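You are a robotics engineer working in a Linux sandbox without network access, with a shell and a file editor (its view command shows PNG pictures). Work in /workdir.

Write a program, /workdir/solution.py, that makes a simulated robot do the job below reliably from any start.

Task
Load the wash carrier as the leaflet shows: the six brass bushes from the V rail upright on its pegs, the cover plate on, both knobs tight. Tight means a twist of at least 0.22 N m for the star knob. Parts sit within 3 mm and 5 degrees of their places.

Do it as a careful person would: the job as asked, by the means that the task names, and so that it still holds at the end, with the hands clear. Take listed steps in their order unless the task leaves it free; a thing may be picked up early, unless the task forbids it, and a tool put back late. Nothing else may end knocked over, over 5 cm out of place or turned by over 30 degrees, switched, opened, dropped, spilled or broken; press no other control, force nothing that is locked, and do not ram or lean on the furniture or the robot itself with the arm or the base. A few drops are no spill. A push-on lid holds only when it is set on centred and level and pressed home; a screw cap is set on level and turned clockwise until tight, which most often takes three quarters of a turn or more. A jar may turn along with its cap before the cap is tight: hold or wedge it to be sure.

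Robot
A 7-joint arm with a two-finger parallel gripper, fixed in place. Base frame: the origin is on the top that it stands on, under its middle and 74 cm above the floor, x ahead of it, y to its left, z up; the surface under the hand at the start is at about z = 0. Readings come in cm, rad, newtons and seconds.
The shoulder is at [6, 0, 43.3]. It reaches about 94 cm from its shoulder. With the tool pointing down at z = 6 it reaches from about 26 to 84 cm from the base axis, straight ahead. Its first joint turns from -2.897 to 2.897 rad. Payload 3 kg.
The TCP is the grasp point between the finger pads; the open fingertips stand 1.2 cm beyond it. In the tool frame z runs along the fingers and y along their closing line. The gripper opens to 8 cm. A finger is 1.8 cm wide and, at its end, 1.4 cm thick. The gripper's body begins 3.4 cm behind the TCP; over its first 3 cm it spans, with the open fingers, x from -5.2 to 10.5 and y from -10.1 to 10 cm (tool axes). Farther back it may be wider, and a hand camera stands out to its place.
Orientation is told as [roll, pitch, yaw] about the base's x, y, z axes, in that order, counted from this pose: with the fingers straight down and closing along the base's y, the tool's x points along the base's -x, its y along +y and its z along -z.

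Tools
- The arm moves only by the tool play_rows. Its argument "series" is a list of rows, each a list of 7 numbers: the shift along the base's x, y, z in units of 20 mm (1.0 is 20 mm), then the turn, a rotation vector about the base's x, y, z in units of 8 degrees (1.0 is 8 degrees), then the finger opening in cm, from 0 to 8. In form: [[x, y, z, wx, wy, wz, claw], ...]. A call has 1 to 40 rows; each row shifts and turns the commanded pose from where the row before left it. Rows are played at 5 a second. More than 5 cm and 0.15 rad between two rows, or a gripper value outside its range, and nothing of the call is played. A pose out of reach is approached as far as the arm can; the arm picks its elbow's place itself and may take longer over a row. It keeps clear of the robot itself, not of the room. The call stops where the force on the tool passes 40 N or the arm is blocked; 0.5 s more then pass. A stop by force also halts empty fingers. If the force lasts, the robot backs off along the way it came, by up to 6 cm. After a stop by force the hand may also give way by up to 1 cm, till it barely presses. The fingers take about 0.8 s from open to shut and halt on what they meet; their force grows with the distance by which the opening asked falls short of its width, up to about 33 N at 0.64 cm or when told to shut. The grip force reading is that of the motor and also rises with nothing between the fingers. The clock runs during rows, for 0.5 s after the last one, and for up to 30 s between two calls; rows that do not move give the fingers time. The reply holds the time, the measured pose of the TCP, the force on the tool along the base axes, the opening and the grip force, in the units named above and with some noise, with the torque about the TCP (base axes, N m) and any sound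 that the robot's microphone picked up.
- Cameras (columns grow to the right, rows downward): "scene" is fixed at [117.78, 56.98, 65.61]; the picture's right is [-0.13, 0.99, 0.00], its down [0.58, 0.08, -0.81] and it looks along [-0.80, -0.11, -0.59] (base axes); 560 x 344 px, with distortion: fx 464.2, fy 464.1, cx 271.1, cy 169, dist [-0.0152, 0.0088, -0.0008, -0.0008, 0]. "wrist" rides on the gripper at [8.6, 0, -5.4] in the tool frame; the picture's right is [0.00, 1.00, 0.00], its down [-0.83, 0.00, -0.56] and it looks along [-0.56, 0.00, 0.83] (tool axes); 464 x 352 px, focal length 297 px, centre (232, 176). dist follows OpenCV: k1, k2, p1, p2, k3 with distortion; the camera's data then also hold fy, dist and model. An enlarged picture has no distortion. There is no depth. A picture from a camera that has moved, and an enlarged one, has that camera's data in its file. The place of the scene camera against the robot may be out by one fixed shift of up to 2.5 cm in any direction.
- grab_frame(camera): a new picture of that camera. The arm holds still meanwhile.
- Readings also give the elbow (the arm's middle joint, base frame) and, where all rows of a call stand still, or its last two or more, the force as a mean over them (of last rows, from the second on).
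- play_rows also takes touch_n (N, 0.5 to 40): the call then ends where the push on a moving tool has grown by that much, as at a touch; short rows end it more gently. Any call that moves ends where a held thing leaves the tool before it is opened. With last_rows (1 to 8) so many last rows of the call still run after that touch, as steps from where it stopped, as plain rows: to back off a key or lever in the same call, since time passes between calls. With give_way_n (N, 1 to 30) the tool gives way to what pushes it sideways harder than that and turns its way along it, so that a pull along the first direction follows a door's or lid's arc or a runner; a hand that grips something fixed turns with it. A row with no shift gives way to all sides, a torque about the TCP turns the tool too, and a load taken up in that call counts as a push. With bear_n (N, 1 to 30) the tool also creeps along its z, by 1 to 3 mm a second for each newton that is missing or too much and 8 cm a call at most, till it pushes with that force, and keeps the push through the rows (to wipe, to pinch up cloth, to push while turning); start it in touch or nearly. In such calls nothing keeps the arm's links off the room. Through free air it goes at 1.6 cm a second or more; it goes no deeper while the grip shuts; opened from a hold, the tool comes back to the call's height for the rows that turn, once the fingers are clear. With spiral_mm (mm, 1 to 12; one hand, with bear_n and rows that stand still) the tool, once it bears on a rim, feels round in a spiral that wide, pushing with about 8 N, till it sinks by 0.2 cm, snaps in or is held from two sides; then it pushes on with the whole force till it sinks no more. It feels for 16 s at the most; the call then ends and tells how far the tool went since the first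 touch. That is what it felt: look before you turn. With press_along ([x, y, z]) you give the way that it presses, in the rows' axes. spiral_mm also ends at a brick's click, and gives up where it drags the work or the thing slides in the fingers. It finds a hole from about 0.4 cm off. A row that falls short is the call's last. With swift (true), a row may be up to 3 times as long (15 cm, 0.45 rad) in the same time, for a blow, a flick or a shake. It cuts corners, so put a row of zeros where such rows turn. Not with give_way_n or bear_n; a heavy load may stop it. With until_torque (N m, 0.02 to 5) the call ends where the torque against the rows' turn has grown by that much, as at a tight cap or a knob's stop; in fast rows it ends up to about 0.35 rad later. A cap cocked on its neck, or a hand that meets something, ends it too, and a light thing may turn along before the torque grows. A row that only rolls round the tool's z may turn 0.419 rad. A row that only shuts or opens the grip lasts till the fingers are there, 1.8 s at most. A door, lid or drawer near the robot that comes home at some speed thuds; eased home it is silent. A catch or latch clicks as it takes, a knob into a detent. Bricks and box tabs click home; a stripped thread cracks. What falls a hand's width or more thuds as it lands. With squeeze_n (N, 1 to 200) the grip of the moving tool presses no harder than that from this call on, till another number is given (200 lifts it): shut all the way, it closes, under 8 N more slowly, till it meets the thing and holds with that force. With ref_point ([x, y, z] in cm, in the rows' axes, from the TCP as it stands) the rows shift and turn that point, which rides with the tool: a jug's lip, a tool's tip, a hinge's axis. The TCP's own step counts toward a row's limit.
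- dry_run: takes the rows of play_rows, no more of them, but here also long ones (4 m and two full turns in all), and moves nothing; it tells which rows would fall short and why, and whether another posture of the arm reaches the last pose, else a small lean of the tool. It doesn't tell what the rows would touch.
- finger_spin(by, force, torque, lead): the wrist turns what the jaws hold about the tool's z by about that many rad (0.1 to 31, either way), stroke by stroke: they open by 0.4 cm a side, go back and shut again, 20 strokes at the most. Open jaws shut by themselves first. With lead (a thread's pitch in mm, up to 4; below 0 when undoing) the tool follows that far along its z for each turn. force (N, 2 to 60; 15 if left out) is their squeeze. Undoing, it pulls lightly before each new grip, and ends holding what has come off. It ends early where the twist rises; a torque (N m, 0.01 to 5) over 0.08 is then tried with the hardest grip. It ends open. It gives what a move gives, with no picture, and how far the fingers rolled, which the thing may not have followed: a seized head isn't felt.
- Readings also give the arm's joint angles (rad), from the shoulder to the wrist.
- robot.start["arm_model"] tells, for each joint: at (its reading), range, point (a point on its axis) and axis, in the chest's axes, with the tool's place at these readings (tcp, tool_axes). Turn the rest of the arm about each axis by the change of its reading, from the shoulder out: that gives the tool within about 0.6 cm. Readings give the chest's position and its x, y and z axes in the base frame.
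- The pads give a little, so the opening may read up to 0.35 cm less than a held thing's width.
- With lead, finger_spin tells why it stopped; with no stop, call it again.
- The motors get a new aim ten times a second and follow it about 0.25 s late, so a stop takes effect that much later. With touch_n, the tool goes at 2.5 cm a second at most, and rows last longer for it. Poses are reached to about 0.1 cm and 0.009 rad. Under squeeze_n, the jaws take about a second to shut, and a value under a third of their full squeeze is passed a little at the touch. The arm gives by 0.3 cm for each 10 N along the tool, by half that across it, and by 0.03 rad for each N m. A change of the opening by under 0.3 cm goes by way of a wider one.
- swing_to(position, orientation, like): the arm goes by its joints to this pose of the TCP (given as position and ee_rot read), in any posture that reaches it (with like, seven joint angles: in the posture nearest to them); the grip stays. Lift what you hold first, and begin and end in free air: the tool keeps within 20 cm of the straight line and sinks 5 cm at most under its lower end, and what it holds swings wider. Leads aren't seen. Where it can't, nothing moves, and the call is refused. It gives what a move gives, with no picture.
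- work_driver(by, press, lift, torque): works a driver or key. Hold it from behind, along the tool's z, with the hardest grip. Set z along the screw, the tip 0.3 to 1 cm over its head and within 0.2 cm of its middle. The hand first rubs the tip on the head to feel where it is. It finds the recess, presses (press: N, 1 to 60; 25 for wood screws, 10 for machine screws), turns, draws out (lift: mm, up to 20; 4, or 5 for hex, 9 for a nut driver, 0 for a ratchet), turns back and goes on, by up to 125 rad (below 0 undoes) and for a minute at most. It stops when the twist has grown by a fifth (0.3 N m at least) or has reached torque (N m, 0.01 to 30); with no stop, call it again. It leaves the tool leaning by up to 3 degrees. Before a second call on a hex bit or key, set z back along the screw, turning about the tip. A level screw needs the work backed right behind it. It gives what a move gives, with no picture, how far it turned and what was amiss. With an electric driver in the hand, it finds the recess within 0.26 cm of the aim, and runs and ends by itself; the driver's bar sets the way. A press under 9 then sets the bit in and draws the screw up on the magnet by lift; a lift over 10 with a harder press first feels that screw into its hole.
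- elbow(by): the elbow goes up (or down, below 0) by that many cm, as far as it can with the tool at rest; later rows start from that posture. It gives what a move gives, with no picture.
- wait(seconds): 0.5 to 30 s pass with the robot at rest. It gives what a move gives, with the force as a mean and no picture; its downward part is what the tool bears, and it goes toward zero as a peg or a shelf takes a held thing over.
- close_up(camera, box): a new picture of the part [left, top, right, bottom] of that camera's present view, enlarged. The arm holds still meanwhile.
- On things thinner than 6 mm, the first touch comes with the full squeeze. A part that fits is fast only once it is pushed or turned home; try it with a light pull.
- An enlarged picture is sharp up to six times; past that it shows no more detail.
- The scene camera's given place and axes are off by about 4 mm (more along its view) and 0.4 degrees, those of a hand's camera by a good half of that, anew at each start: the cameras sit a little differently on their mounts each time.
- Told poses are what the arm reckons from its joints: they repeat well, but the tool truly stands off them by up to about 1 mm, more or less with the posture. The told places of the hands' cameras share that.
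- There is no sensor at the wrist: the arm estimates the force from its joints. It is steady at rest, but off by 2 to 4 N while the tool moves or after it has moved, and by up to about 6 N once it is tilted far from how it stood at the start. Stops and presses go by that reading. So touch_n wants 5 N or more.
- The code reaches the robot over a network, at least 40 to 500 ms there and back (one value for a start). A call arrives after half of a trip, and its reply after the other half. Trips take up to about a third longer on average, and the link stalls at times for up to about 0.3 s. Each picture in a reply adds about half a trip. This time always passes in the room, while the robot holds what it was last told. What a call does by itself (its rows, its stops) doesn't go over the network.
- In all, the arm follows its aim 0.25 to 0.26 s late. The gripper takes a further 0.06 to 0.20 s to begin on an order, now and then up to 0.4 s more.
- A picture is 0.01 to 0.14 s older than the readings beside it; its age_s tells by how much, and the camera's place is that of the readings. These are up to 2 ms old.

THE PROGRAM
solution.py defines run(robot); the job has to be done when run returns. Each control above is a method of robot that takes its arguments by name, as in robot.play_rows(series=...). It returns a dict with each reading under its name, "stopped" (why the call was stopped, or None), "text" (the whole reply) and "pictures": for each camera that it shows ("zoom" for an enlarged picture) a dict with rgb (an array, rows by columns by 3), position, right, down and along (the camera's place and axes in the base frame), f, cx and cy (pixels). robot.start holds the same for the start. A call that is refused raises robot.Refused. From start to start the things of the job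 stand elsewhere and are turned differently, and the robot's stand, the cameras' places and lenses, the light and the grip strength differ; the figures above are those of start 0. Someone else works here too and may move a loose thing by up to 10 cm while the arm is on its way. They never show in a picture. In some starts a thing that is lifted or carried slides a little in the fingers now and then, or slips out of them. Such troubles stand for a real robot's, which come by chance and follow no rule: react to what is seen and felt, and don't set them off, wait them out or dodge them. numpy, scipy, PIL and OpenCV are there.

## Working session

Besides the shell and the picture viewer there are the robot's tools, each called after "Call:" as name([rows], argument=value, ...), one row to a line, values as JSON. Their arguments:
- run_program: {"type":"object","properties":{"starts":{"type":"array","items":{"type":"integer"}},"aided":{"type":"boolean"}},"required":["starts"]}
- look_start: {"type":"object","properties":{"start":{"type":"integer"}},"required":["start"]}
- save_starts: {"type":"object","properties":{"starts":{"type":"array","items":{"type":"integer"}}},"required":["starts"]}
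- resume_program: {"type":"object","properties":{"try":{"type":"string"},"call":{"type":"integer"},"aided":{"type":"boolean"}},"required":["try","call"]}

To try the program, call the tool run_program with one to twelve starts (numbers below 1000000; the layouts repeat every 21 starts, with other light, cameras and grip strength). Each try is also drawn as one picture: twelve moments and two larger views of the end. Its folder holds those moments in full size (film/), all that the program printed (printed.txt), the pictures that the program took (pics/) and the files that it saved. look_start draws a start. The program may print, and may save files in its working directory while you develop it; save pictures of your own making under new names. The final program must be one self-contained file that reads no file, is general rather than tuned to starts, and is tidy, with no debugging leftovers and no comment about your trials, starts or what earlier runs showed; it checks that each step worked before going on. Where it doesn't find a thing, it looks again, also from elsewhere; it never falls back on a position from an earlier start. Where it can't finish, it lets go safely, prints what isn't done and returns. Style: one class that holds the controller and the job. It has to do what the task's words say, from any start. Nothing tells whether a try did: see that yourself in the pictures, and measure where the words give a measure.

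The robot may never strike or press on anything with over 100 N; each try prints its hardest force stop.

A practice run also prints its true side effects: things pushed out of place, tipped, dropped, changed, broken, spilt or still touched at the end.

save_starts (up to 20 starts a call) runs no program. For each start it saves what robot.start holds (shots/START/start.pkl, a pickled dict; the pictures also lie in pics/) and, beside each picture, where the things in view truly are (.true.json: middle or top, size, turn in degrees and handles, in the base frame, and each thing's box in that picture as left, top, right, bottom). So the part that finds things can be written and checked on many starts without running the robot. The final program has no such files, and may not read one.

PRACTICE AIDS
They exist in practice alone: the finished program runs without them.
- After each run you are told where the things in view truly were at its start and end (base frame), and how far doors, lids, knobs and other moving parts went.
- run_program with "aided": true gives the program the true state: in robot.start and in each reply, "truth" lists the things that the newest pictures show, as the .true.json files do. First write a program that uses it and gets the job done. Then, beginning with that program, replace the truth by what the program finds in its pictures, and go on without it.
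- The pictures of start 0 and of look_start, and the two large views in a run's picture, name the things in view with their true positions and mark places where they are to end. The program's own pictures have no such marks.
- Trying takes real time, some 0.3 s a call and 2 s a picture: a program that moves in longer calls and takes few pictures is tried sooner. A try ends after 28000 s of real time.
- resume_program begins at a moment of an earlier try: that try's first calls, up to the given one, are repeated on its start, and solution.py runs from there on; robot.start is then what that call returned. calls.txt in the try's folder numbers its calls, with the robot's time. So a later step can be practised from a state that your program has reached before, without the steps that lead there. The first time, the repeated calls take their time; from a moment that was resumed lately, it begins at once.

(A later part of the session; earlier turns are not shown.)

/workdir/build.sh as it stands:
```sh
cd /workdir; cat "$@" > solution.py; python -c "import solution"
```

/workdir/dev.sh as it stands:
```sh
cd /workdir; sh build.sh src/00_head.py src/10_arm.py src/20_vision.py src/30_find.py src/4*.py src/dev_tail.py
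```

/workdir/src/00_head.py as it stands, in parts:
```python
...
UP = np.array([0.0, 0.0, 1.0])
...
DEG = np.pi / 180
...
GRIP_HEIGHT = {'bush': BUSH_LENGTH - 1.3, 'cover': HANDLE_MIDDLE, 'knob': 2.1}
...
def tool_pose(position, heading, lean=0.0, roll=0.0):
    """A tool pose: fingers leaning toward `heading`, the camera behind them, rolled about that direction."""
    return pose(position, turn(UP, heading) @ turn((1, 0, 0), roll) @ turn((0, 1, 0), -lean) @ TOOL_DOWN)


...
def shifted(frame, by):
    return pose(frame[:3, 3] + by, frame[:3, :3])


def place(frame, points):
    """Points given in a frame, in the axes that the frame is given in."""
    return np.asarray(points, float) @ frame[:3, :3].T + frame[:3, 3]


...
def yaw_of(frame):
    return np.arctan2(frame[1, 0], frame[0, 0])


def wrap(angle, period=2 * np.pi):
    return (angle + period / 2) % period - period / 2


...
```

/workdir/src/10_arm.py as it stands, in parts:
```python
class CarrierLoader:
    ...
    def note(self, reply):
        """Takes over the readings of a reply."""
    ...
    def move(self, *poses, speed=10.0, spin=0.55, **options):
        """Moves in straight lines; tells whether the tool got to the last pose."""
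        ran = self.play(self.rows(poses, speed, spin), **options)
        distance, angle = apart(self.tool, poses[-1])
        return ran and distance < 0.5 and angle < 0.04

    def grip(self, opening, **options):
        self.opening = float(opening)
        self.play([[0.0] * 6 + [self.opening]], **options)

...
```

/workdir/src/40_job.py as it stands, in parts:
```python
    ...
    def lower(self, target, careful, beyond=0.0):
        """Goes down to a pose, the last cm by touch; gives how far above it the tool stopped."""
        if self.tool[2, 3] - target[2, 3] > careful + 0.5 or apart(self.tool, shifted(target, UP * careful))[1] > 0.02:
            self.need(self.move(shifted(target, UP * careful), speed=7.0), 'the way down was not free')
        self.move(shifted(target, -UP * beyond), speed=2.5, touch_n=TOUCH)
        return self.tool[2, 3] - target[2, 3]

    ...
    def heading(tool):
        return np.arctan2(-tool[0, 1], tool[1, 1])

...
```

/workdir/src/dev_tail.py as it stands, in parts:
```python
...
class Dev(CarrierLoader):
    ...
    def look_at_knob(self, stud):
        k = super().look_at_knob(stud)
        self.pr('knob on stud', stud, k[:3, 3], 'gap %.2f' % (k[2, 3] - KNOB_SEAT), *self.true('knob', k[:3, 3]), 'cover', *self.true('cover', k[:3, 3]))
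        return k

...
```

```bash
cd /workdir && sed -n 118,135p src/10_arm.py; cat off.py; cat tmp/h.py; cat tmp/d.py; ls runs | tail -30
```

```text
        if self.carrier is not None and 'loaded' not in without:
            found += [post(self.carrier, PEGS[peg], BUSH_RADIUS, CARRIER_TOP, COVER_SEAT) for peg in self.filled]
        if self.carrier is not None and 'studs' not in without:
            found += [post(self.carrier, stud, STUD_RADIUS + 0.2, CARRIER_TOP, STUD_TOP) for stud in STUDS]
            found += [post(self.carrier, STUDS[stud], KNOB_RADIUS, COVER_SEAT, STUD_TOP + 1) for stud in self.knobs_on]
        if self.cover is not None and self.holding != 'cover':
            if 'plate' not in without:
                found.append(block(self.cover, (*np.negative(COVER_HALF), 0), (*COVER_HALF, COVER_THICKNESS)))
            if 'handle' not in without:
                found.append(block(self.cover, (*np.negative(HANDLE_HALF), 0), (*HANDLE_HALF, HANDLE_TOP)))
        found += [post(bush, (0, 0), BUSH_RADIUS, -BUSH_LENGTH / 2, BUSH_LENGTH / 2)
                  for bush in self.bushes['bush' in without:]]
        found += [post(knob, (0, 0), KNOB_RADIUS, 0, KNOB_HEIGHT) for knob in self.knobs['knob' in without:]]
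        return found

    @staticmethod
    def fingers(opening):
        half = opening / 2
import sys; sys.path.insert(0,'/workdir')
import solution as S, fake, numpy as np, lg, cv2, time
from solution import *
np.set_printoptions(precision=2,suppress=True,linewidth=200)
def fresh(i):
    f=fake.Fake(i%21 if i%21<20 else 0,S); m=S.CarrierLoader(f); f.m=m; return m
def old(v,m):
    return {'rgb':v['rgb']*m.gain,'told':v['told'],'focal':float(np.ravel(v['focal'])[0]),'centre':v['centre'],'open':v['open'].astype(np.float32),'tool':v.get('tool')}
def xyw(f): return None if f is None else np.array([*f[:3,3],yaw_of(f)/DEG])
def draw(m,v,parts,frame,im=None,col=(255,0,0)):
    im=np.clip(v['rgb'],0,255).astype(np.uint8).copy() if im is None else im
    for o in parts:
        e=o(place(inverse(frame),m.eye(v)[:3,3]))
        for p in m.project(v,place(frame,e[:,:3])): cv2.circle(im,tuple(np.clip(p*8,-9999,99999).round().astype(int)),7,col,-1,cv2.LINE_AA,3)
    return im
def top(m,spots=()):
    im=np.zeros((*CHART.shape[:2],3),np.uint8); im[m.mat]=(40,120,60)
    im[distance_to(m.solids(('table','clutter')),CHART+UP*0.3)<0]=(200,200,200)
    if m.clutter: im[distance_to(m.clutter,CHART+UP*0.3)<0]=(200,80,0)
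    for k in m.knobs: im[np.linalg.norm(CHART-k[:3,3],axis=2)<2]=(255,0,255)
    for k in m.bushes: im[np.linalg.norm((CHART-k[:3,3])[...,:2],axis=2)<2]=(255,200,0)
    for s,c in spots: im[np.linalg.norm(CHART[...,:2]-s,axis=2)<0.8]=(0,255,255)
    return im
def views(run):
    return lg.load(run)
def restore(run,entry):
    n,v,T=entry; m=fresh(int(run.split('start')[1])); m.__dict__.update(v['state']); m.tool=v['tool']
    v={**v,'rgb':v['rgb']*m.gain,'open':v['open'].astype(np.float32)}; m.view=v
    return m,v
import sys; sys.path.insert(0,'.'); sys.path.insert(0,'tmp')
from d import *
def opts(m,knob,H=2.1):
    options=[]
    out=unit((knob[:3,3]-m.shoulder)*(1,1,0))
    for side, lean in itertools.product(np.arange(24) * np.pi / 12, (0, 15, -15, 28, -30, -42)):
        grasp = knob@tool_pose((0, 0, H - 0.5), side, lean * DEG) @ pose((0, 0, -0.5))
        near=shifted(grasp @ pose((0, 0, -2.5)), UP * 1.5)
        options.append({'cost': 0.03 * abs(lean) + 2.0 * (lean != 0)+0.03*abs(wrap(side,np.pi/3))/DEG, 'd':(round(side/DEG),lean),
                        'poses': [near, grasp]})
    return options
if __name__=='__main__':
  for i in range(20):
    for j in range(2):
      s=''
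      for phase in (0,1):
        m=setup(i)
        if j>=len(m.knobs): continue
        if phase: m.cover=m.carrier@pose((0,0,COVER_SEAT))
        else:
            m.filled=[]; m.bushes=[lying(*place(m.rail,(u,0,0))[:2],yaw_of(m.rail),RAIL_AXIS_HEIGHT) for u in (np.arange(6)-2.5)*7.6]
        K=list(m.knobs); knob=K[j]
        m.knobs=[knob]+[k for n,k in enumerate(K) if n!=j]; m.opening=5.6
        P=m.plans(opts(m,knob),5.6,('knob','table'))
        s+=' | %d %s'%(len(P),[(p['d'],round(float(p['cost']),1),round(float(p['room']),1),round(float(p['posture'][4]),1)) for p in P[:2]])
      if s: print(i,knob[:2,3],'r %.0f'%np.hypot(*(knob[:2,3]-(6,0))),s)
import sys; sys.path.insert(0,'.')
from off import *
import lay
def setup(i):
    m=fresh(i); T=lay.things(i); g=lambda n:[t for t in T if t['name']==n]
    bs=np.array([t['centre'] for t in g('brass bush')]); c=g('wash carrier')[0]
    d=bs[-1]-bs[0]; y=np.round(np.arctan2(d[1],d[0])/(np.pi/4))*np.pi/4
    ax=np.array([np.cos(y),np.sin(y),0]); far=bs[np.argmax(np.linalg.norm(bs[:,:2]-(6,0),axis=1))]; ax*=np.sign(ax[:2]@(far[:2]-(6,0)))
    mid=far-ax*19
    m.rail=flat(*mid[:2],y)
    if place(inverse(m.rail),c['centre'])[1]>0: m.rail=m.rail@flat(0,0,np.pi)
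    m.carrier=flat(*c['centre'][:2],yaw_of(m.rail)+wrap(c['yaw']*DEG-yaw_of(m.rail),np.pi))
    cv=g('blue cover plate'); m.cover=flat(*cv[0]['centre'][:2],cv[0]['yaw']*DEG) if cv else None
    lf=g('leaflet'); m.leaflet=flat(*lf[0]['centre'][:2],yaw_of(m.rail)+wrap(lf[0]['yaw']*DEG-yaw_of(m.rail),np.pi))@pose((0,-9.65,0)) if lf else None
    m.knobs=[flat(*k['centre'][:2],k['yaw']*DEG) for k in g('star knob')]; m.filled=list(range(6)); m.clutter=[]
    return m
def grasps(m,cover,leans,rolls,rise=3,offs=(0,)):
    o=[]
    for side in (0,np.pi):
        for l in leans:
            for r in rolls:
              for off in offs:
                G=tool_pose(place(cover,(off,0,HANDLE_MIDDLE)),yaw_of(cover)+side,l*DEG,r*DEG)
                o.append({'cost':abs(l)*0.02+abs(r)*0.1,'poses':[shifted(G,UP*rise),G],'d':(side>0,l,r,off)})
    return o
if __name__=='__main__':
  for i in range(20):
    m=setup(i)
    if m.cover is None: print(i,'no cover'); continue
    o=m.cover[:3,3]-m.shoulder; r=np.hypot(*o[:2]); rel=abs(wrap(yaw_of(m.cover)-np.arctan2(o[1],o[0]),np.pi))/DEG
    a=m.plans(grasps(m,m.cover,(0,12,-12,24,-24,-34),(0,)),5,('handle',))
    b=m.plans(grasps(m,m.cover,(0,12,-12,24,-24,-34),(0,6,-6,12,-12,18,-18,24,-24,30,-30)),5,('handle',))
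    pts=place(m.cover,shell((-15.5,-7.3,0.3),(15.5,7.3,0.3)))
    S_=m.solids(('table','plate','handle')); inward=-unit(o*(1,1,0))
    room=[d for d in np.arange(0,15,0.5) if distance_to(S_,pts+inward*d).min()<0.3]
    print(i,'r %.1f rel %.0f'%(r,rel),'room',room[:1],'| flat',[(p['d'],round(p['cost'],1),round(p['posture'][3],2)) for p in a[:1]],'| rolled',[(p['d'],round(p['cost'],1),round(p['posture'][3],2),round(float(p['room']),1)) for p in b[:2]])
009_start0
010_start12
010_start15
010_start18
011_start12
011_start15
012_start0
012_start1
012_start14
012_start15
012_start19
012_start7
013_start0
013_start1
013_start11
013_start14
013_start19
013_start4
013_start6
013_start7
014_start1
015_start1
016_start1
017_start1
018_start1
019_start1
020_start1
021_start1
022_start1
023_start1
```

```bash
cd /workdir && grep -n "finge\|knob on stud\|==" runs/023_start1/log.txt | cut -c1-420; cat runs/023_start1/printed.txt | cut -c1-600 | head -80
```

```text
3:== 249 run_down (0,)
8:    knob on stud 0 [ 14.17 -33.59   9.47] gap 0.63 true [14.1, -33.5, 10.6] -142.0 0 cover true [23.4, -43.8, 10.3] -48.0 0
11:255 525s finge spin<run_down {'by': 14.0, 'force': 15, 'torque': 0.35, 'lead': 1.25} p [14.12, -33.51, 11.27] r [  -0.4    -0.17 -150.63] f [1.9, -0.4, -0.7] gap 5.17 0.0 
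18:    knob on stud 0 [ 14.17 -33.57   9.16] gap 0.32 true [14.1, -33.5, 10.3] 135.0 0 cover true [23.4, -43.8, 10.3] -48.0 0
21:263 578s finge spin<run_down {'by': 12.161243095904656, 'force': 15, 'torque': 0.35, 'lead': 1.25} p [14.12, -33.52, 11.05] r [ -0.29  -0.29 135.39] f [0.3, -1.0, -1.0] gap 5.24 0.0 
28:    knob on stud 0 [ 14.17 -33.59   8.89] gap 0.05 true [14.1, -33.5, 10.0] 157.0 0 cover true [23.4, -43.8, 10.3] -48.0 0
29:== 268 put_knob_on (1,)
42:== 278 start_knob (1,)
55:== 289 run_down (1,)
60:    knob on stud 1 [ 32.66 -54.04   9.48] gap 0.64 true [32.6, -54.0, 10.6] -78.0 0 cover true [23.4, -43.8, 10.3] -48.0 0
63:295 684s finge spin<run_down {'by': 14.0, 'force': 15, 'torque': 0.35, 'lead': 1.25} p [32.6, -53.98, 11.16] r [   0.      0.46 -174.81] f [0.3, -1.3, -0.2] gap 5.17 0.1 
71:    knob on stud 1 [ 32.63 -54.04   9.22] gap 0.38 true [32.6, -54.0, 10.3] -160.0 0 cover true [23.4, -43.8, 10.3] -48.0 0
74:304 748s finge spin<run_down {'by': 14.0, 'force': 15, 'torque': 0.35, 'lead': 1.25} p [32.66, -53.96, 10.91] r [   0.      1.03 -174.69] f [1.8, -0.9, -1.1] gap 5.24 0.1 
82:    knob on stud 1 [ 32.64 -54.07   8.91] gap 0.07 true [32.6, -54.0, 10.0] 118.0 0 cover true [23.4, -43.8, 10.3] -48.0 0
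83:== 310 tighten (1,)
88:    knob on stud 1 [ 32.64 -54.07   8.91] gap 0.07 true [32.6, -54.0, 10.0] 118.0 0 cover true [23.4, -43.8, 10.3] -48.0 0
91:316 805s finge spin<tighten {'by': 10.0, 'force': 60, 'torque': 0.35, 'lead': 1.25} p [32.63, -53.97, 10.79] r [  -0.92    0.11 -125.94] f [2.1, 0.0, 0.5] gap 5.25 0.1 
98:    knob on stud 1 [ 32.65 -54.04   8.74] gap -0.10 true [32.6, -54.0, 9.8] -95.0 0 cover true [23.4, -43.8, 10.3] -48.0 0
101:324 840s finge spin<tighten {'by': 10.0, 'force': 60, 'torque': 0.35, 'lead': 1.25} p [32.63, -53.97, 10.82] r [  0.     0.29 -17.59] f [0.9, -0.8, -1.0] gap 5.25 0.0 the twist at the wrist rose to the torque asked for
104:== 326 tighten (0,)
110:    knob on stud 0 [ 14.16 -33.59   8.93] gap 0.09 true [14.1, -33.5, 10.0] 157.0 0 cover true [23.5, -43.8, 10.4] -48.0 1
113:333 908s finge spin<tighten {'by': 10.0, 'force': 60, 'torque': 0.35, 'lead': 1.25} p [14.07, -33.5, 11.0] r [ -0.06   0.17 -40.62] f [2.1, -1.0, -1.1] gap 5.14 0.0 
120:    knob on stud 0 [ 14.16 -33.56   8.77] gap -0.07 true [14.1, -33.5, 9.8] -54.0 0 cover true [23.5, -43.8, 10.3] -48.0 0
123:341 930s finge spin<tighten {'by': 10.0, 'force': 60, 'torque': 0.35, 'lead': 1.25} p [14.14, -33.61, 10.83] r [ -0.11  -0.52 -68.7 ] f [0.6, -1.3, -1.7] gap 5.15 0.0 the twist at the wrist rose to the torque asked for
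126:== 343 tighten (1,)
132:    knob on stud 1 [ 32.64 -54.04   8.73] gap -0.11 true [32.6, -54.0, 9.8] 177.0 0 cover true [23.5, -43.8, 10.3] -48.0 0
135:350 976s finge spin<tighten {'by': 10.0, 'force': 60, 'torque': 0.35, 'lead': 1.25} p [32.86, -54.02, 10.85] r [  0.    -0.69 -21.77] f [2.7, 0.4, -0.1] gap 5.29 0.1 the twist at the wrist rose to the torque asked for
142:    knob on stud 1 [ 32.69 -54.04   8.67] gap -0.17 true [32.6, -54.0, 9.8] 177.0 0 cover true [23.5, -43.8, 10.3] -48.0 0
147:    knob on stud 0 [ 14.14 -33.57   8.77] gap -0.07 true [14.1, -33.5, 9.8] -55.0 0 cover true [23.5, -43.8, 10.3] -48.0 0
state /workdir/runs/019_start1/state_246.pkl
time: 804.6
position: [32.63, -53.97, 10.79]
ee_rot: [-0.016, 0.002, -2.198]
wrist_force: [2.1, 0.0, 0.5]
mean force: [2.18, -0.02, 0.69]
moment: [0.25, 0.31, 0.15]
finger_gap: 5.25
grip_force: 0.1
joint angles: [-0.723, 0.759, -0.374, 1.939, 0.494, 0.548, 0.764]
elbow: [24.5, -20.31, 60.91]
chest position: [0.0, -0.01, 43.3]
chest axes: [[1.0, 0.0, 0.0], [0.0, 1.0, 0.0], [0.0, 0.0, 1.0]]
fingers rolled: 10.001
strokes: 5
time: 839.5
position: [32.63, -53.97, 10.82]
ee_rot: [0.0, 0.005, -0.307]
wrist_force: [0.9, -0.8, -1.0]
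mean force: [0.75, -1.12, -0.73]
moment: [0.28, 0.18, 0.27]
finger_gap: 5.25
grip_force: 0.0
joint angles: [-1.176, 0.703, 0.059, 1.969, -0.093, 0.475, -0.742]
elbow: [16.71, -24.49, 62.09]
chest position: [0.0, -0.01, 43.3]
chest axes: [[1.0, 0.0, 0.0], [0.0, 1.0, 0.0], [0.0, 0.0, 1.0]]
fingers rolled: 1.745
strokes: 4
stopped: the twist at the wrist rose to the torque asked for
time: 908.5
position: [14.07, -33.5, 11.0]
ee_rot: [-0.001, 0.003, -0.709]
wrist_force: [2.1, -1.0, -1.1]
mean force: [2.74, -1.18, -1.07]
moment: [0.23, 0.19, 0.26]
finger_gap: 5.14
grip_force: 0.0
joint angles: [-1.152, 0.354, -0.024, 2.784, 0.648, 0.009, -1.114]
elbow: [13.4, -17.19, 70.08]
chest position: [0.0, -0.01, 43.3]
chest axes: [[1.0, 0.0, 0.0], [0.0, 1.0, 0.0], [0.0, 0.0, 1.0]]
fingers rolled: 10.001
strokes: 6
time: 929.9
position: [14.14, -33.61, 10.83]
ee_rot: [-0.002, -0.009, -1.199]
wrist_force: [0.6, -1.3, -1.7]
mean force: [0.68, -1.2, -1.3]
moment: [0.16, 0.25, 0.22]
finger_gap: 5.15
grip_force: 0.0
joint angles: [-1.028, 0.379, -0.086, 2.737, 0.981, 0.035, -0.888]
elbow: [15.41, -16.89, 69.59]
chest position: [0.0, -0.01, 43.3]
chest axes: [[1.0, 0.0, 0.0], [0.0, 1.0, 0.0], [0.0, 0.0, 1.0]]
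fingers rolled: 0.035
strokes: 2
stopped: the twist at the wrist rose to the torque asked for
time: 975.9
position: [32.86, -54.02, 10.85]
ee_rot: [0.0, -0.012, -0.38]
wrist_force: [2.7, 0.4, -0.1]
mean force: [2.5, 0.31, -0.22]
moment: [0.24, 0.17, 0.2]
finger_gap: 5.29
grip_force: 0.1
joint angles: [-1.147, 0.703, 0.033, 1.972, -0.03, 0.456, -0.714]
elbow: [17.29, -24.19, 62.11]
chest position: [0.0, -0.01, 43.3]
chest axes: [[1.0, 0.0, 0.0], [0.0, 1.0, 0.0], [0.0, 0.0, 1.0]]
fingers rolled: 1.833
strokes: 5
stopped: the twist at the wrist rose to the torque asked for
```

```bash
cd /workdir && ls runs/023_start1; cat runs/023_start1/calls.txt | tail -12; sed -n 83,150p runs/023_start1/log.txt | cut -c1-260; sed -n 95,117p src/10_arm.py
```

```text
calls.txt
film
film.png
log.pkl
log.txt
pics
printed.txt
solution.py
state_249.pkl
state_268.pkl
state_278.pkl
state_289.pkl
state_310.pkl
state_326.pkl
state_343.pkl
346 936.5 s close_up
347 938.1 s play_rows
348 940.6 s play_rows
349 975.9 s finger_spin
350 977.4 s play_rows
351 978.8 s play_rows
352 981.3 s swing_to
353 981.5 s dry_run
354 981.8 s close_up
355 984.3 s swing_to
356 984.6 s dry_run
357 984.8 s close_up
== 310 tighten (1,)
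    plans look_at_knob 1 1 0.1s cost 0.0 room 2.4 [-0.97  0.58 -0.14  2.01  0.15  0.56  0.41]
311 756s swing look_at_knob<look_at_knob  p [32.63, -54.05, 16.42] r [  0.11   0.11 -92.59] f [1.2, -1.2, -2.1] gap 5.63 0.0 
    best look_at_knob 1.00
    fit look_at_knob 0.94 [ 32.64 -54.07   8.91] -122.19 by [ 0.05 -0.03  0.01]
    knob on stud 1 [ 32.64 -54.07   8.91] gap 0.07 true [32.6, -54.0, 10.0] 118.0 0 cover true [23.4, -43.8, 10.3] -48.0 0
314 758s play_ lower<spin  p [32.58, -54.06, 14.55] r [  0.11   0.11 -92.59] f [2.4, -1.0, -0.5] gap 5.63 0.2 
315 761s play_ lower<spin {'touch_n': 13.0} p [32.71, -54.04, 11.01] r [ -0.29  -0.23 -92.59] f [1.7, -0.5, -0.1] gap 5.63 0.0 
316 805s finge spin<tighten {'by': 10.0, 'force': 60, 'torque': 0.35, 'lead': 1.25} p [32.63, -53.97, 10.79] r [  -0.92    0.11 -125.94] f [2.1, 0.0, 0.5] gap 5.25 0.1 
317 806s play_ grip<spin  p [32.63, -53.97, 10.79] r [  -0.92    0.11 -125.94] f [2.2, 0.1, 0.5] gap 5.66 0.0 
318 807s play_ spin<tighten  p [32.6, -54.0, 14.79] r [  -0.8     0.11 -125.94] f [0.3, -0.5, -0.9] gap 5.66 0.1 
    plans look_at_knob 1 1 0.1s cost 0.2 room 2.4 [-0.97  0.58 -0.14  2.01  0.15  0.56  0.41]
319 808s swing look_at_knob<look_at_knob  p [32.64, -54.07, 16.47] r [  0.    -0.11 -92.42] f [0.9, 0.3, -2.8] gap 5.66 0.0 
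    best look_at_knob 0.97
    fit look_at_knob 0.89 [ 32.65 -54.04   8.74] -95.09 by [ 0.  -0.  -0.1]
    knob on stud 1 [ 32.65 -54.04   8.74] gap -0.10 true [32.6, -54.0, 9.8] -95.0 0 cover true [23.4, -43.8, 10.3] -48.0 0
322 810s play_ lower<spin  p [32.64, -54.03, 14.25] r [  0.    -0.06 -92.7 ] f [-0.1, 0.2, -0.2] gap 5.66 0.0 
323 813s play_ lower<spin {'touch_n': 13.0} p [32.66, -53.94, 10.8] r [  0.     0.   -92.13] f [1.0, -0.9, -0.3] gap 5.66 0.1 
324 840s finge spin<tighten {'by': 10.0, 'force': 60, 'torque': 0.35, 'lead': 1.25} p [32.63, -53.97, 10.82] r [  0.     0.29 -17.59] f [0.9, -0.8, -1.0] gap 5.25 0.0 the twist at the wrist rose to the torque asked for
325 841s play_ grip<spin  p [32.63, -53.97, 10.83] r [  0.     0.29 -17.59] f [0.7, -0.9, -0.3] gap 5.54 0.1 
326 842s play_ spin<tighten  p [32.58, -53.93, 14.79] r [  0.     0.29 -17.59] f [0.9, -1.4, -0.9] gap 5.54 0.0 
== 326 tighten (0,)
    plans look_at_knob 1 1 0.1s cost 1.3 room 2.3 [-0.62  0.15 -0.59  2.86  0.47  0.18 -0.49]
327 844s swing look_at_knob<look_at_knob  p [24.05, -46.66, 21.77] r [ -1.09   0.97 -40.51] f [2.0, -0.3, 0.4] gap 5.54 0.1 
328 846s swing look_at_knob<look_at_knob  p [14.14, -33.56, 16.42] r [ -0.11  -0.11 -67.61] f [1.7, -1.9, -0.7] gap 5.54 0.1 
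    best look_at_knob 1.00
    fit look_at_knob 0.96 [ 14.16 -33.59   8.93] -82.72 by [0.05 0.01 0.03]
    knob on stud 0 [ 14.16 -33.59   8.93] gap 0.09 true [14.1, -33.5, 10.0] 157.0 0 cover true [23.5, -43.8, 10.4] -48.0 1
331 848s play_ lower<spin  p [14.23, -33.54, 14.44] r [  0.4    0.11 -67.49] f [0.9, -0.3, -0.6] gap 5.54 0.1 
332 850s play_ lower<spin {'touch_n': 13.0} p [14.11, -33.68, 11.12] r [ -0.11   0.   -67.38] f [-0.7, -1.8, 0.9] gap 5.54 0.1 
333 908s finge spin<tighten {'by': 10.0, 'force': 60, 'torque': 0.35, 'lead': 1.25} p [14.07, -33.5, 11.0] r [ -0.06   0.17 -40.62] f [2.1, -1.0, -1.1] gap 5.14 0.0 
334 910s play_ grip<spin  p [14.07, -33.5, 10.99] r [ -0.06   0.29 -40.62] f [2.1, -0.8, -1.0] gap 5.64 0.1 
335 911s play_ spin<tighten  p [14.11, -33.5, 14.98] r [  0.     0.29 -40.51] f [0.8, -1.8, 0.7] gap 5.64 0.1 
    plans look_at_knob 1 1 0.1s cost 1.1 room 2.3 [-0.6   0.15 -0.6   2.86  0.48  0.18 -0.5 ]
336 912s swing look_at_knob<look_at_knob  p [14.21, -33.55, 16.44] r [  0.     0.11 -67.61] f [0.9, 0.2, -1.0] gap 5.64 0.1 
    best look_at_knob 1.00
    fit look_at_knob 0.99 [ 14.16 -33.56   8.77] -53.75 by [ 0.05  0.03 -0.01]
    knob on stud 0 [ 14.16 -33.56   8.77] gap -0.07 true [14.1, -33.5, 9.8] -54.0 0 cover true [23.5, -43.8, 10.3] -48.0 0
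339 914s play_ lower<spin  p [14.09, -33.57, 14.34] r [  0.     0.11 -67.49] f [1.9, -0.6, -0.7] gap 5.64 0.1 
340 917s play_ lower<spin {'touch_n': 13.0} p [14.19, -33.57, 10.84] r [  0.11  -0.4  -67.49] f [1.7, -0.5, 0.1] gap 5.64 0.0 
341 930s finge spin<tighten {'by': 10.0, 'force': 60, 'torque': 0.35, 'lead': 1.25} p [14.14, -33.61, 10.83] r [ -0.11  -0.52 -68.7 ] f [0.6, -1.3, -1.7] gap 5.15 0.0 the twist at the wrist rose to the torque asked for
342 931s play_ grip<spin  p [14.14, -33.61, 10.83] r [ -0.11  -0.52 -68.7 ] f [1.1, -0.9, -1.5] gap 5.54 0.0 
343 932s play_ spin<tighten  p [14.14, -33.59, 14.82] r [ -0.11  -0.4  -68.81] f [1.2, -1.1, -2.0] gap 5.54 0.1 
== 343 tighten (1,)
    plans look_at_knob 1 1 0.1s cost 0.4 room 2.4 [-0.91  0.59 -0.2   2.    0.2   0.57  0.37]
344 934s swing look_at_knob<look_at_knob  p [24.52, -46.47, 21.45] r [  1.72  -0.29 -79.87] f [1.5, 0.0, 0.4] gap 5.54 0.1 
345 936s swing look_at_knob<look_at_knob  p [32.65, -54.02, 16.36] r [ -0.23   0.11 -92.48] f [1.6, -0.5, -1.1] gap 5.54 0.1 
    best look_at_knob 1.00
    fit look_at_knob 0.88 [ 32.64 -54.04   8.73] -122.39 by [-0.    0.   -0.11]
    knob on stud 1 [ 32.64 -54.04   8.73] gap -0.11 true [32.6, -54.0, 9.8] 177.0 0 cover true [23.5, -43.8, 10.3] -48.0 0
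348 938s play_ lower<spin  p [32.61, -54.05, 14.34] r [ -0.11   0.   -92.42] f [1.9, -2.0, -1.0] gap 5.54 0.0 
349 941s play_ lower<spin {'touch_n': 13.0} p [32.66, -54.01, 10.78] r [ -0.11   0.   -92.42] f [1.8, -0.7, -0.3] gap 5.54 0.2 
350 976s finge spin<tighten {'by': 10.0, 'force': 60, 'torque': 0.35, 'lead': 1.25} p [32.86, -54.02, 10.85] r [  0.    -0.69 -21.77] f [2.7, 0.4, -0.1] gap 5.29 0.1 the twist at the wrist rose to the torque asked for
351 977s play_ grip<spin  p [32.86, -54.02, 10.85] r [  0.    -0.69 -21.77] f [2.7, 0.0, -0.1] gap 5.59 0.0 
352 979s play_ spin<tighten  p [32.85, -54.04, 14.86] r [  0.    -0.8  -21.89] f [-0.7, -1.1, -2.1] gap 5.59 0.1 
    plans look_at_knob 1 1 0.1s cost 0.3 room 2.4 [-1.03  0.58 -0.08  2.01  0.09  0.56  0.44]
353 981s swing look_at_knob<look_at_knob  p [32.66, -54.03, 16.42] r [  0.    -0.17 -92.7 ] f [1.3, 1.1, -2.2] gap 5.59 0.0 
    best look_at_knob 1.00
    fit look_at_knob 0.90 [ 32.69 -54.04   8.67] -122.27 by [-0.01  0.01 -0.11]
    knob on stud 1 [ 32.69 -54.04   8.67] gap -0.17 true [32.6, -54.0, 9.8] 177.0 0 cover true [23.5, -43.8, 10.3] -48.0 0
    plans look_at_knob 1 1 0.1s cost 1.3 room 2.3 [-0.62  0.15 -0.59  2.86  0.47  0.18 -0.49]
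356 984s swing look_at_knob<look_at_knob  p [14.17, -33.53, 16.43] r [  0.11  -0.29 -67.38] f [1.1, -1.5, -0.5] gap 5.59 0.1 
    best look_at_knob 1.00
    fit look_at_knob 0.99 [ 14.14 -33.57   8.77] -54.33 by [ 0.03  0.03 -0.01]
    knob on stud 0 [ 14.14 -33.57   8.77] gap -0.07 true [14.1, -33.5, 9.8] -55.0 0 cover true [23.5, -43.8, 10.3] -48.0 0
        found = []
        if 'stand' not in without:
            found += [block(base, (-22, -13.5, 7), (15, 23.5, 10)), post(base, (0, 0), 11.5, 0, 7),
                      post(base, self.shoulder[:2], 8.0, 10, 50), post(base, (-18, 16), 5, 10, 110),
                      block(base, (-10, -10, 10), (8, 10, 20))]
        if 'table' not in without:
            found.append(block(base, (-200, -200, -50), (200, 200, 0)))
            if self.rail is not None:
                found.append(block(self.rail, (-200, WALL_DISTANCE, 0), (200, 200, 200)))
        if 'clutter' not in without:
            found += self.clutter or []
        if self.rail is not None and 'rail' not in without:
            found += [block(self.rail, (-RAIL_HALF_LENGTH, -4, 0), (RAIL_HALF_LENGTH, 4, 1.0)),
                      block(self.rail, (-RAIL_HALF_LENGTH, -2.35, 0), (RAIL_HALF_LENGTH, 2.35, 4.2))]
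            found += [block(self.rail, (end - 0.3, -2, 0), (end + 0.3, 2, 4.55)) for end in (-23.9, 23.9)]
        if self.leaflet is not None:
            board = self.leaflet @ pose(rotation=turn((1, 0, 0), -LEAFLET_LEAN))
            found.append(block(board, (-LEAFLET_HALF_WIDTH, 0, 0), (LEAFLET_HALF_WIDTH, 4, LEAFLET_LENGTH)))
            found.append(block(self.leaflet, (-LEAFLET_HALF_WIDTH, 9, 0), (LEAFLET_HALF_WIDTH, 19.5, 15)))
        if self.carrier is not None and 'carrier' not in without:
            found.append(block(self.carrier, (*np.negative(CARRIER_HALF), 0), (*CARRIER_HALF, CARRIER_TOP)))
            if 'pegs' not in without:
                found += [post(self.carrier, peg, PEG_RADIUS, 0, PEG_TOP) for peg in PEGS]
```

```bash
cd /workdir && cat > dev_main.py <<'E'
def mom(tag):
    z=[]
    for _ in range(3):
        m.note(m.robot.wait(seconds=0.5)); z.append(m.reply['moment'][2])
    print(tag, 'head %.1f'%(m.heading(m.tool)/DEG), 'mz', np.array(z), 'gap', m.gap, m.reply['grip_force'])
for stud in (1,0):
    knob = m.look_at_knob(stud)
    h = m.heading(m.tool); h += wrap(yaw_of(knob)-h, np.pi/3)
    print('knob', knob[:3,3], yaw_of(knob)/DEG)
    at = lambda a: tool_pose(place(knob, UP*GRIP_HEIGHT['knob']), h - a*DEG)
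    m.lower(at(-6), 3.5); mom('open')
    m.move(at(-3), spin=0.1); mom('open cw')
    m.move(at(0), spin=0.1); mom('open cw')
    m.grip(0); mom('shut')
    if stud==1:
        for a in range(2, 22, 2):
            m.move(at(a), spin=0.1); mom('turn %d'%a)
            if m.reply['moment'][2] > 0.85: break
    else:
        m.move(at(40), spin=0.1, until_torque=0.35); print(m.stopped, m.reply['moment']); mom('until')
    m.grip(5.6); mom('open')
    m.move(shifted(m.tool, UP*4))
    knob = m.look_at_knob(stud); print('knob', knob[:3,3], yaw_of(knob)/DEG)
E
echo "023_start1 343" > resume.txt; sh dev.sh; grep -n "^34[0-4] " runs/023_start1/calls.txt
```

```text
340:340 929.9 s finger_spin
341:341 931.0 s play_rows
342:342 932.3 s play_rows
343:343 934.5 s swing_to
344:344 936.0 s swing_to
```

Call:
resume_program(try="023_start1", call=342, aided=true)

```text
start 1: the program ran to its end; ended at 1049 s after 102 calls; force stops 0; side effects: none; picture: runs/024_start1/film.png
truly, at the start (base frame, cm): wash carrier middle [23.4, -43.7, 5.2], turned -48.0 degrees; brass bush middle [24.0, -17.0, 5.9], turned 45.0 degrees; brass bush middle [29.4, -22.3, 5.9], turned 45.0 degrees; brass bush middle [34.8, -27.7, 5.9], turned 45.0 degrees; brass bush middle [40.2, -33.1, 5.9], turned 45.0 degrees; brass bush middle [45.5, -38.5, 5.9], turned 45.0 degrees; brass bush middle [50.9, -43.8, 5.9], turned 45.0 degrees; blue cover plate middle [49.0, -66.7, 2.2], turned -53.0 degrees; star knob middle [27.2, -11.6, 1.1], turned 55.0 degrees; star knob middle [9.6, -21.7, 1.1], turned -121.0 degrees
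truly, at the end (base frame, cm): wash carrier middle [23.4, -43.7, 5.2], turned -48.0 degrees; brass bush middle [26.0, -53.0, 4.8], turned -3.0 degrees; brass bush middle [20.2, -46.5, 4.8], turned -2.0 degrees; brass bush middle [14.5, -40.2, 4.8], turned 43.0 degrees; brass bush middle [32.3, -47.2, 4.8], turned 87.0 degrees; brass bush middle [26.6, -40.9, 4.8], turned -3.0 degrees; brass bush middle [20.9, -34.5, 4.8], turned -3.0 degrees; blue cover plate middle [23.4, -43.8, 10.3], turned -48.0 degrees; star knob middle [32.6, -54.0, 9.8], turned 174.0 degrees; star knob middle [14.1, -33.5, 9.8], turned -69.0 degrees; leaflet middle [53.0, -15.6, 13.3], turned -39.0 degrees
state /workdir/runs/023_start1/state_343.pkl
knob [ 32.64 -54.04   8.7 ] -66.05285313796752
open head -60.0 mz [0.4  0.34 0.32] gap 5.54 0.2
open cw head -63.4 mz [0.34 0.31 0.36] gap 5.54 0.0
open cw head -65.6 mz [0.11 0.11 0.08] gap 5.54 0.0
shut head -65.6 mz [0.42 0.38 0.12] gap 3.44 23.2
turn 2 head -68.3 mz [0.34 0.3  0.33] gap 3.44 22.9
turn 4 head -69.9 mz [0.37 0.26 0.09] gap 3.44 22.3
turn 6 head -72.3 mz [0.05 0.14 0.23] gap 3.43 22.9
turn 8 head -74.1 mz [ 0.06 -0.08 -0.05] gap 3.42 22.7
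turn 10 head -76.1 mz [ 0.28  0.04 -0.07] gap 3.39 23.0
turn 12 head -78.1 mz [0.33 0.24 0.27] gap 3.37 23.8
turn 14 head -80.0 mz [ 0.13  0.08 -0.22] gap 3.35 22.5
turn 16 head -81.7 mz [0.33 0.15 0.32] gap 3.35 22.9
turn 18 head -83.8 mz [0.65 0.37 0.68] gap 3.36 22.9
turn 20 head -86.1 mz [0.62 0.36 0.56] gap 3.39 23.1
open head -86.6 mz [0.28 0.29 0.3 ] gap 5.59 0.1
knob [ 32.64 -54.04   8.7 ] -65.88977383123648
knob [ 14.17 -33.57   8.75] -69.05869468753089
open head -62.9 mz [0.28 0.27 0.26] gap 5.59 0.0
open cw head -66.2 mz [0.35 0.32 0.33] gap 5.59 0.0
open cw head -69.0 mz [0.36 0.42 0.38] gap 5.59 0.1
shut head -69.0 mz [0.2  0.29 0.24] gap 3.44 23.2
stopped in row 3: the torque grew by the amount asked; the commanded pose is now the measured one [0.16, 0.64, 0.38]
until head -69.6 mz [0.42 0.24 0.04] gap 3.44 22.6
open head -69.5 mz [0.12 0.19 0.2 ] gap 5.66 0.0
knob [ 14.16 -33.57   8.73] -68.91445801091466
```

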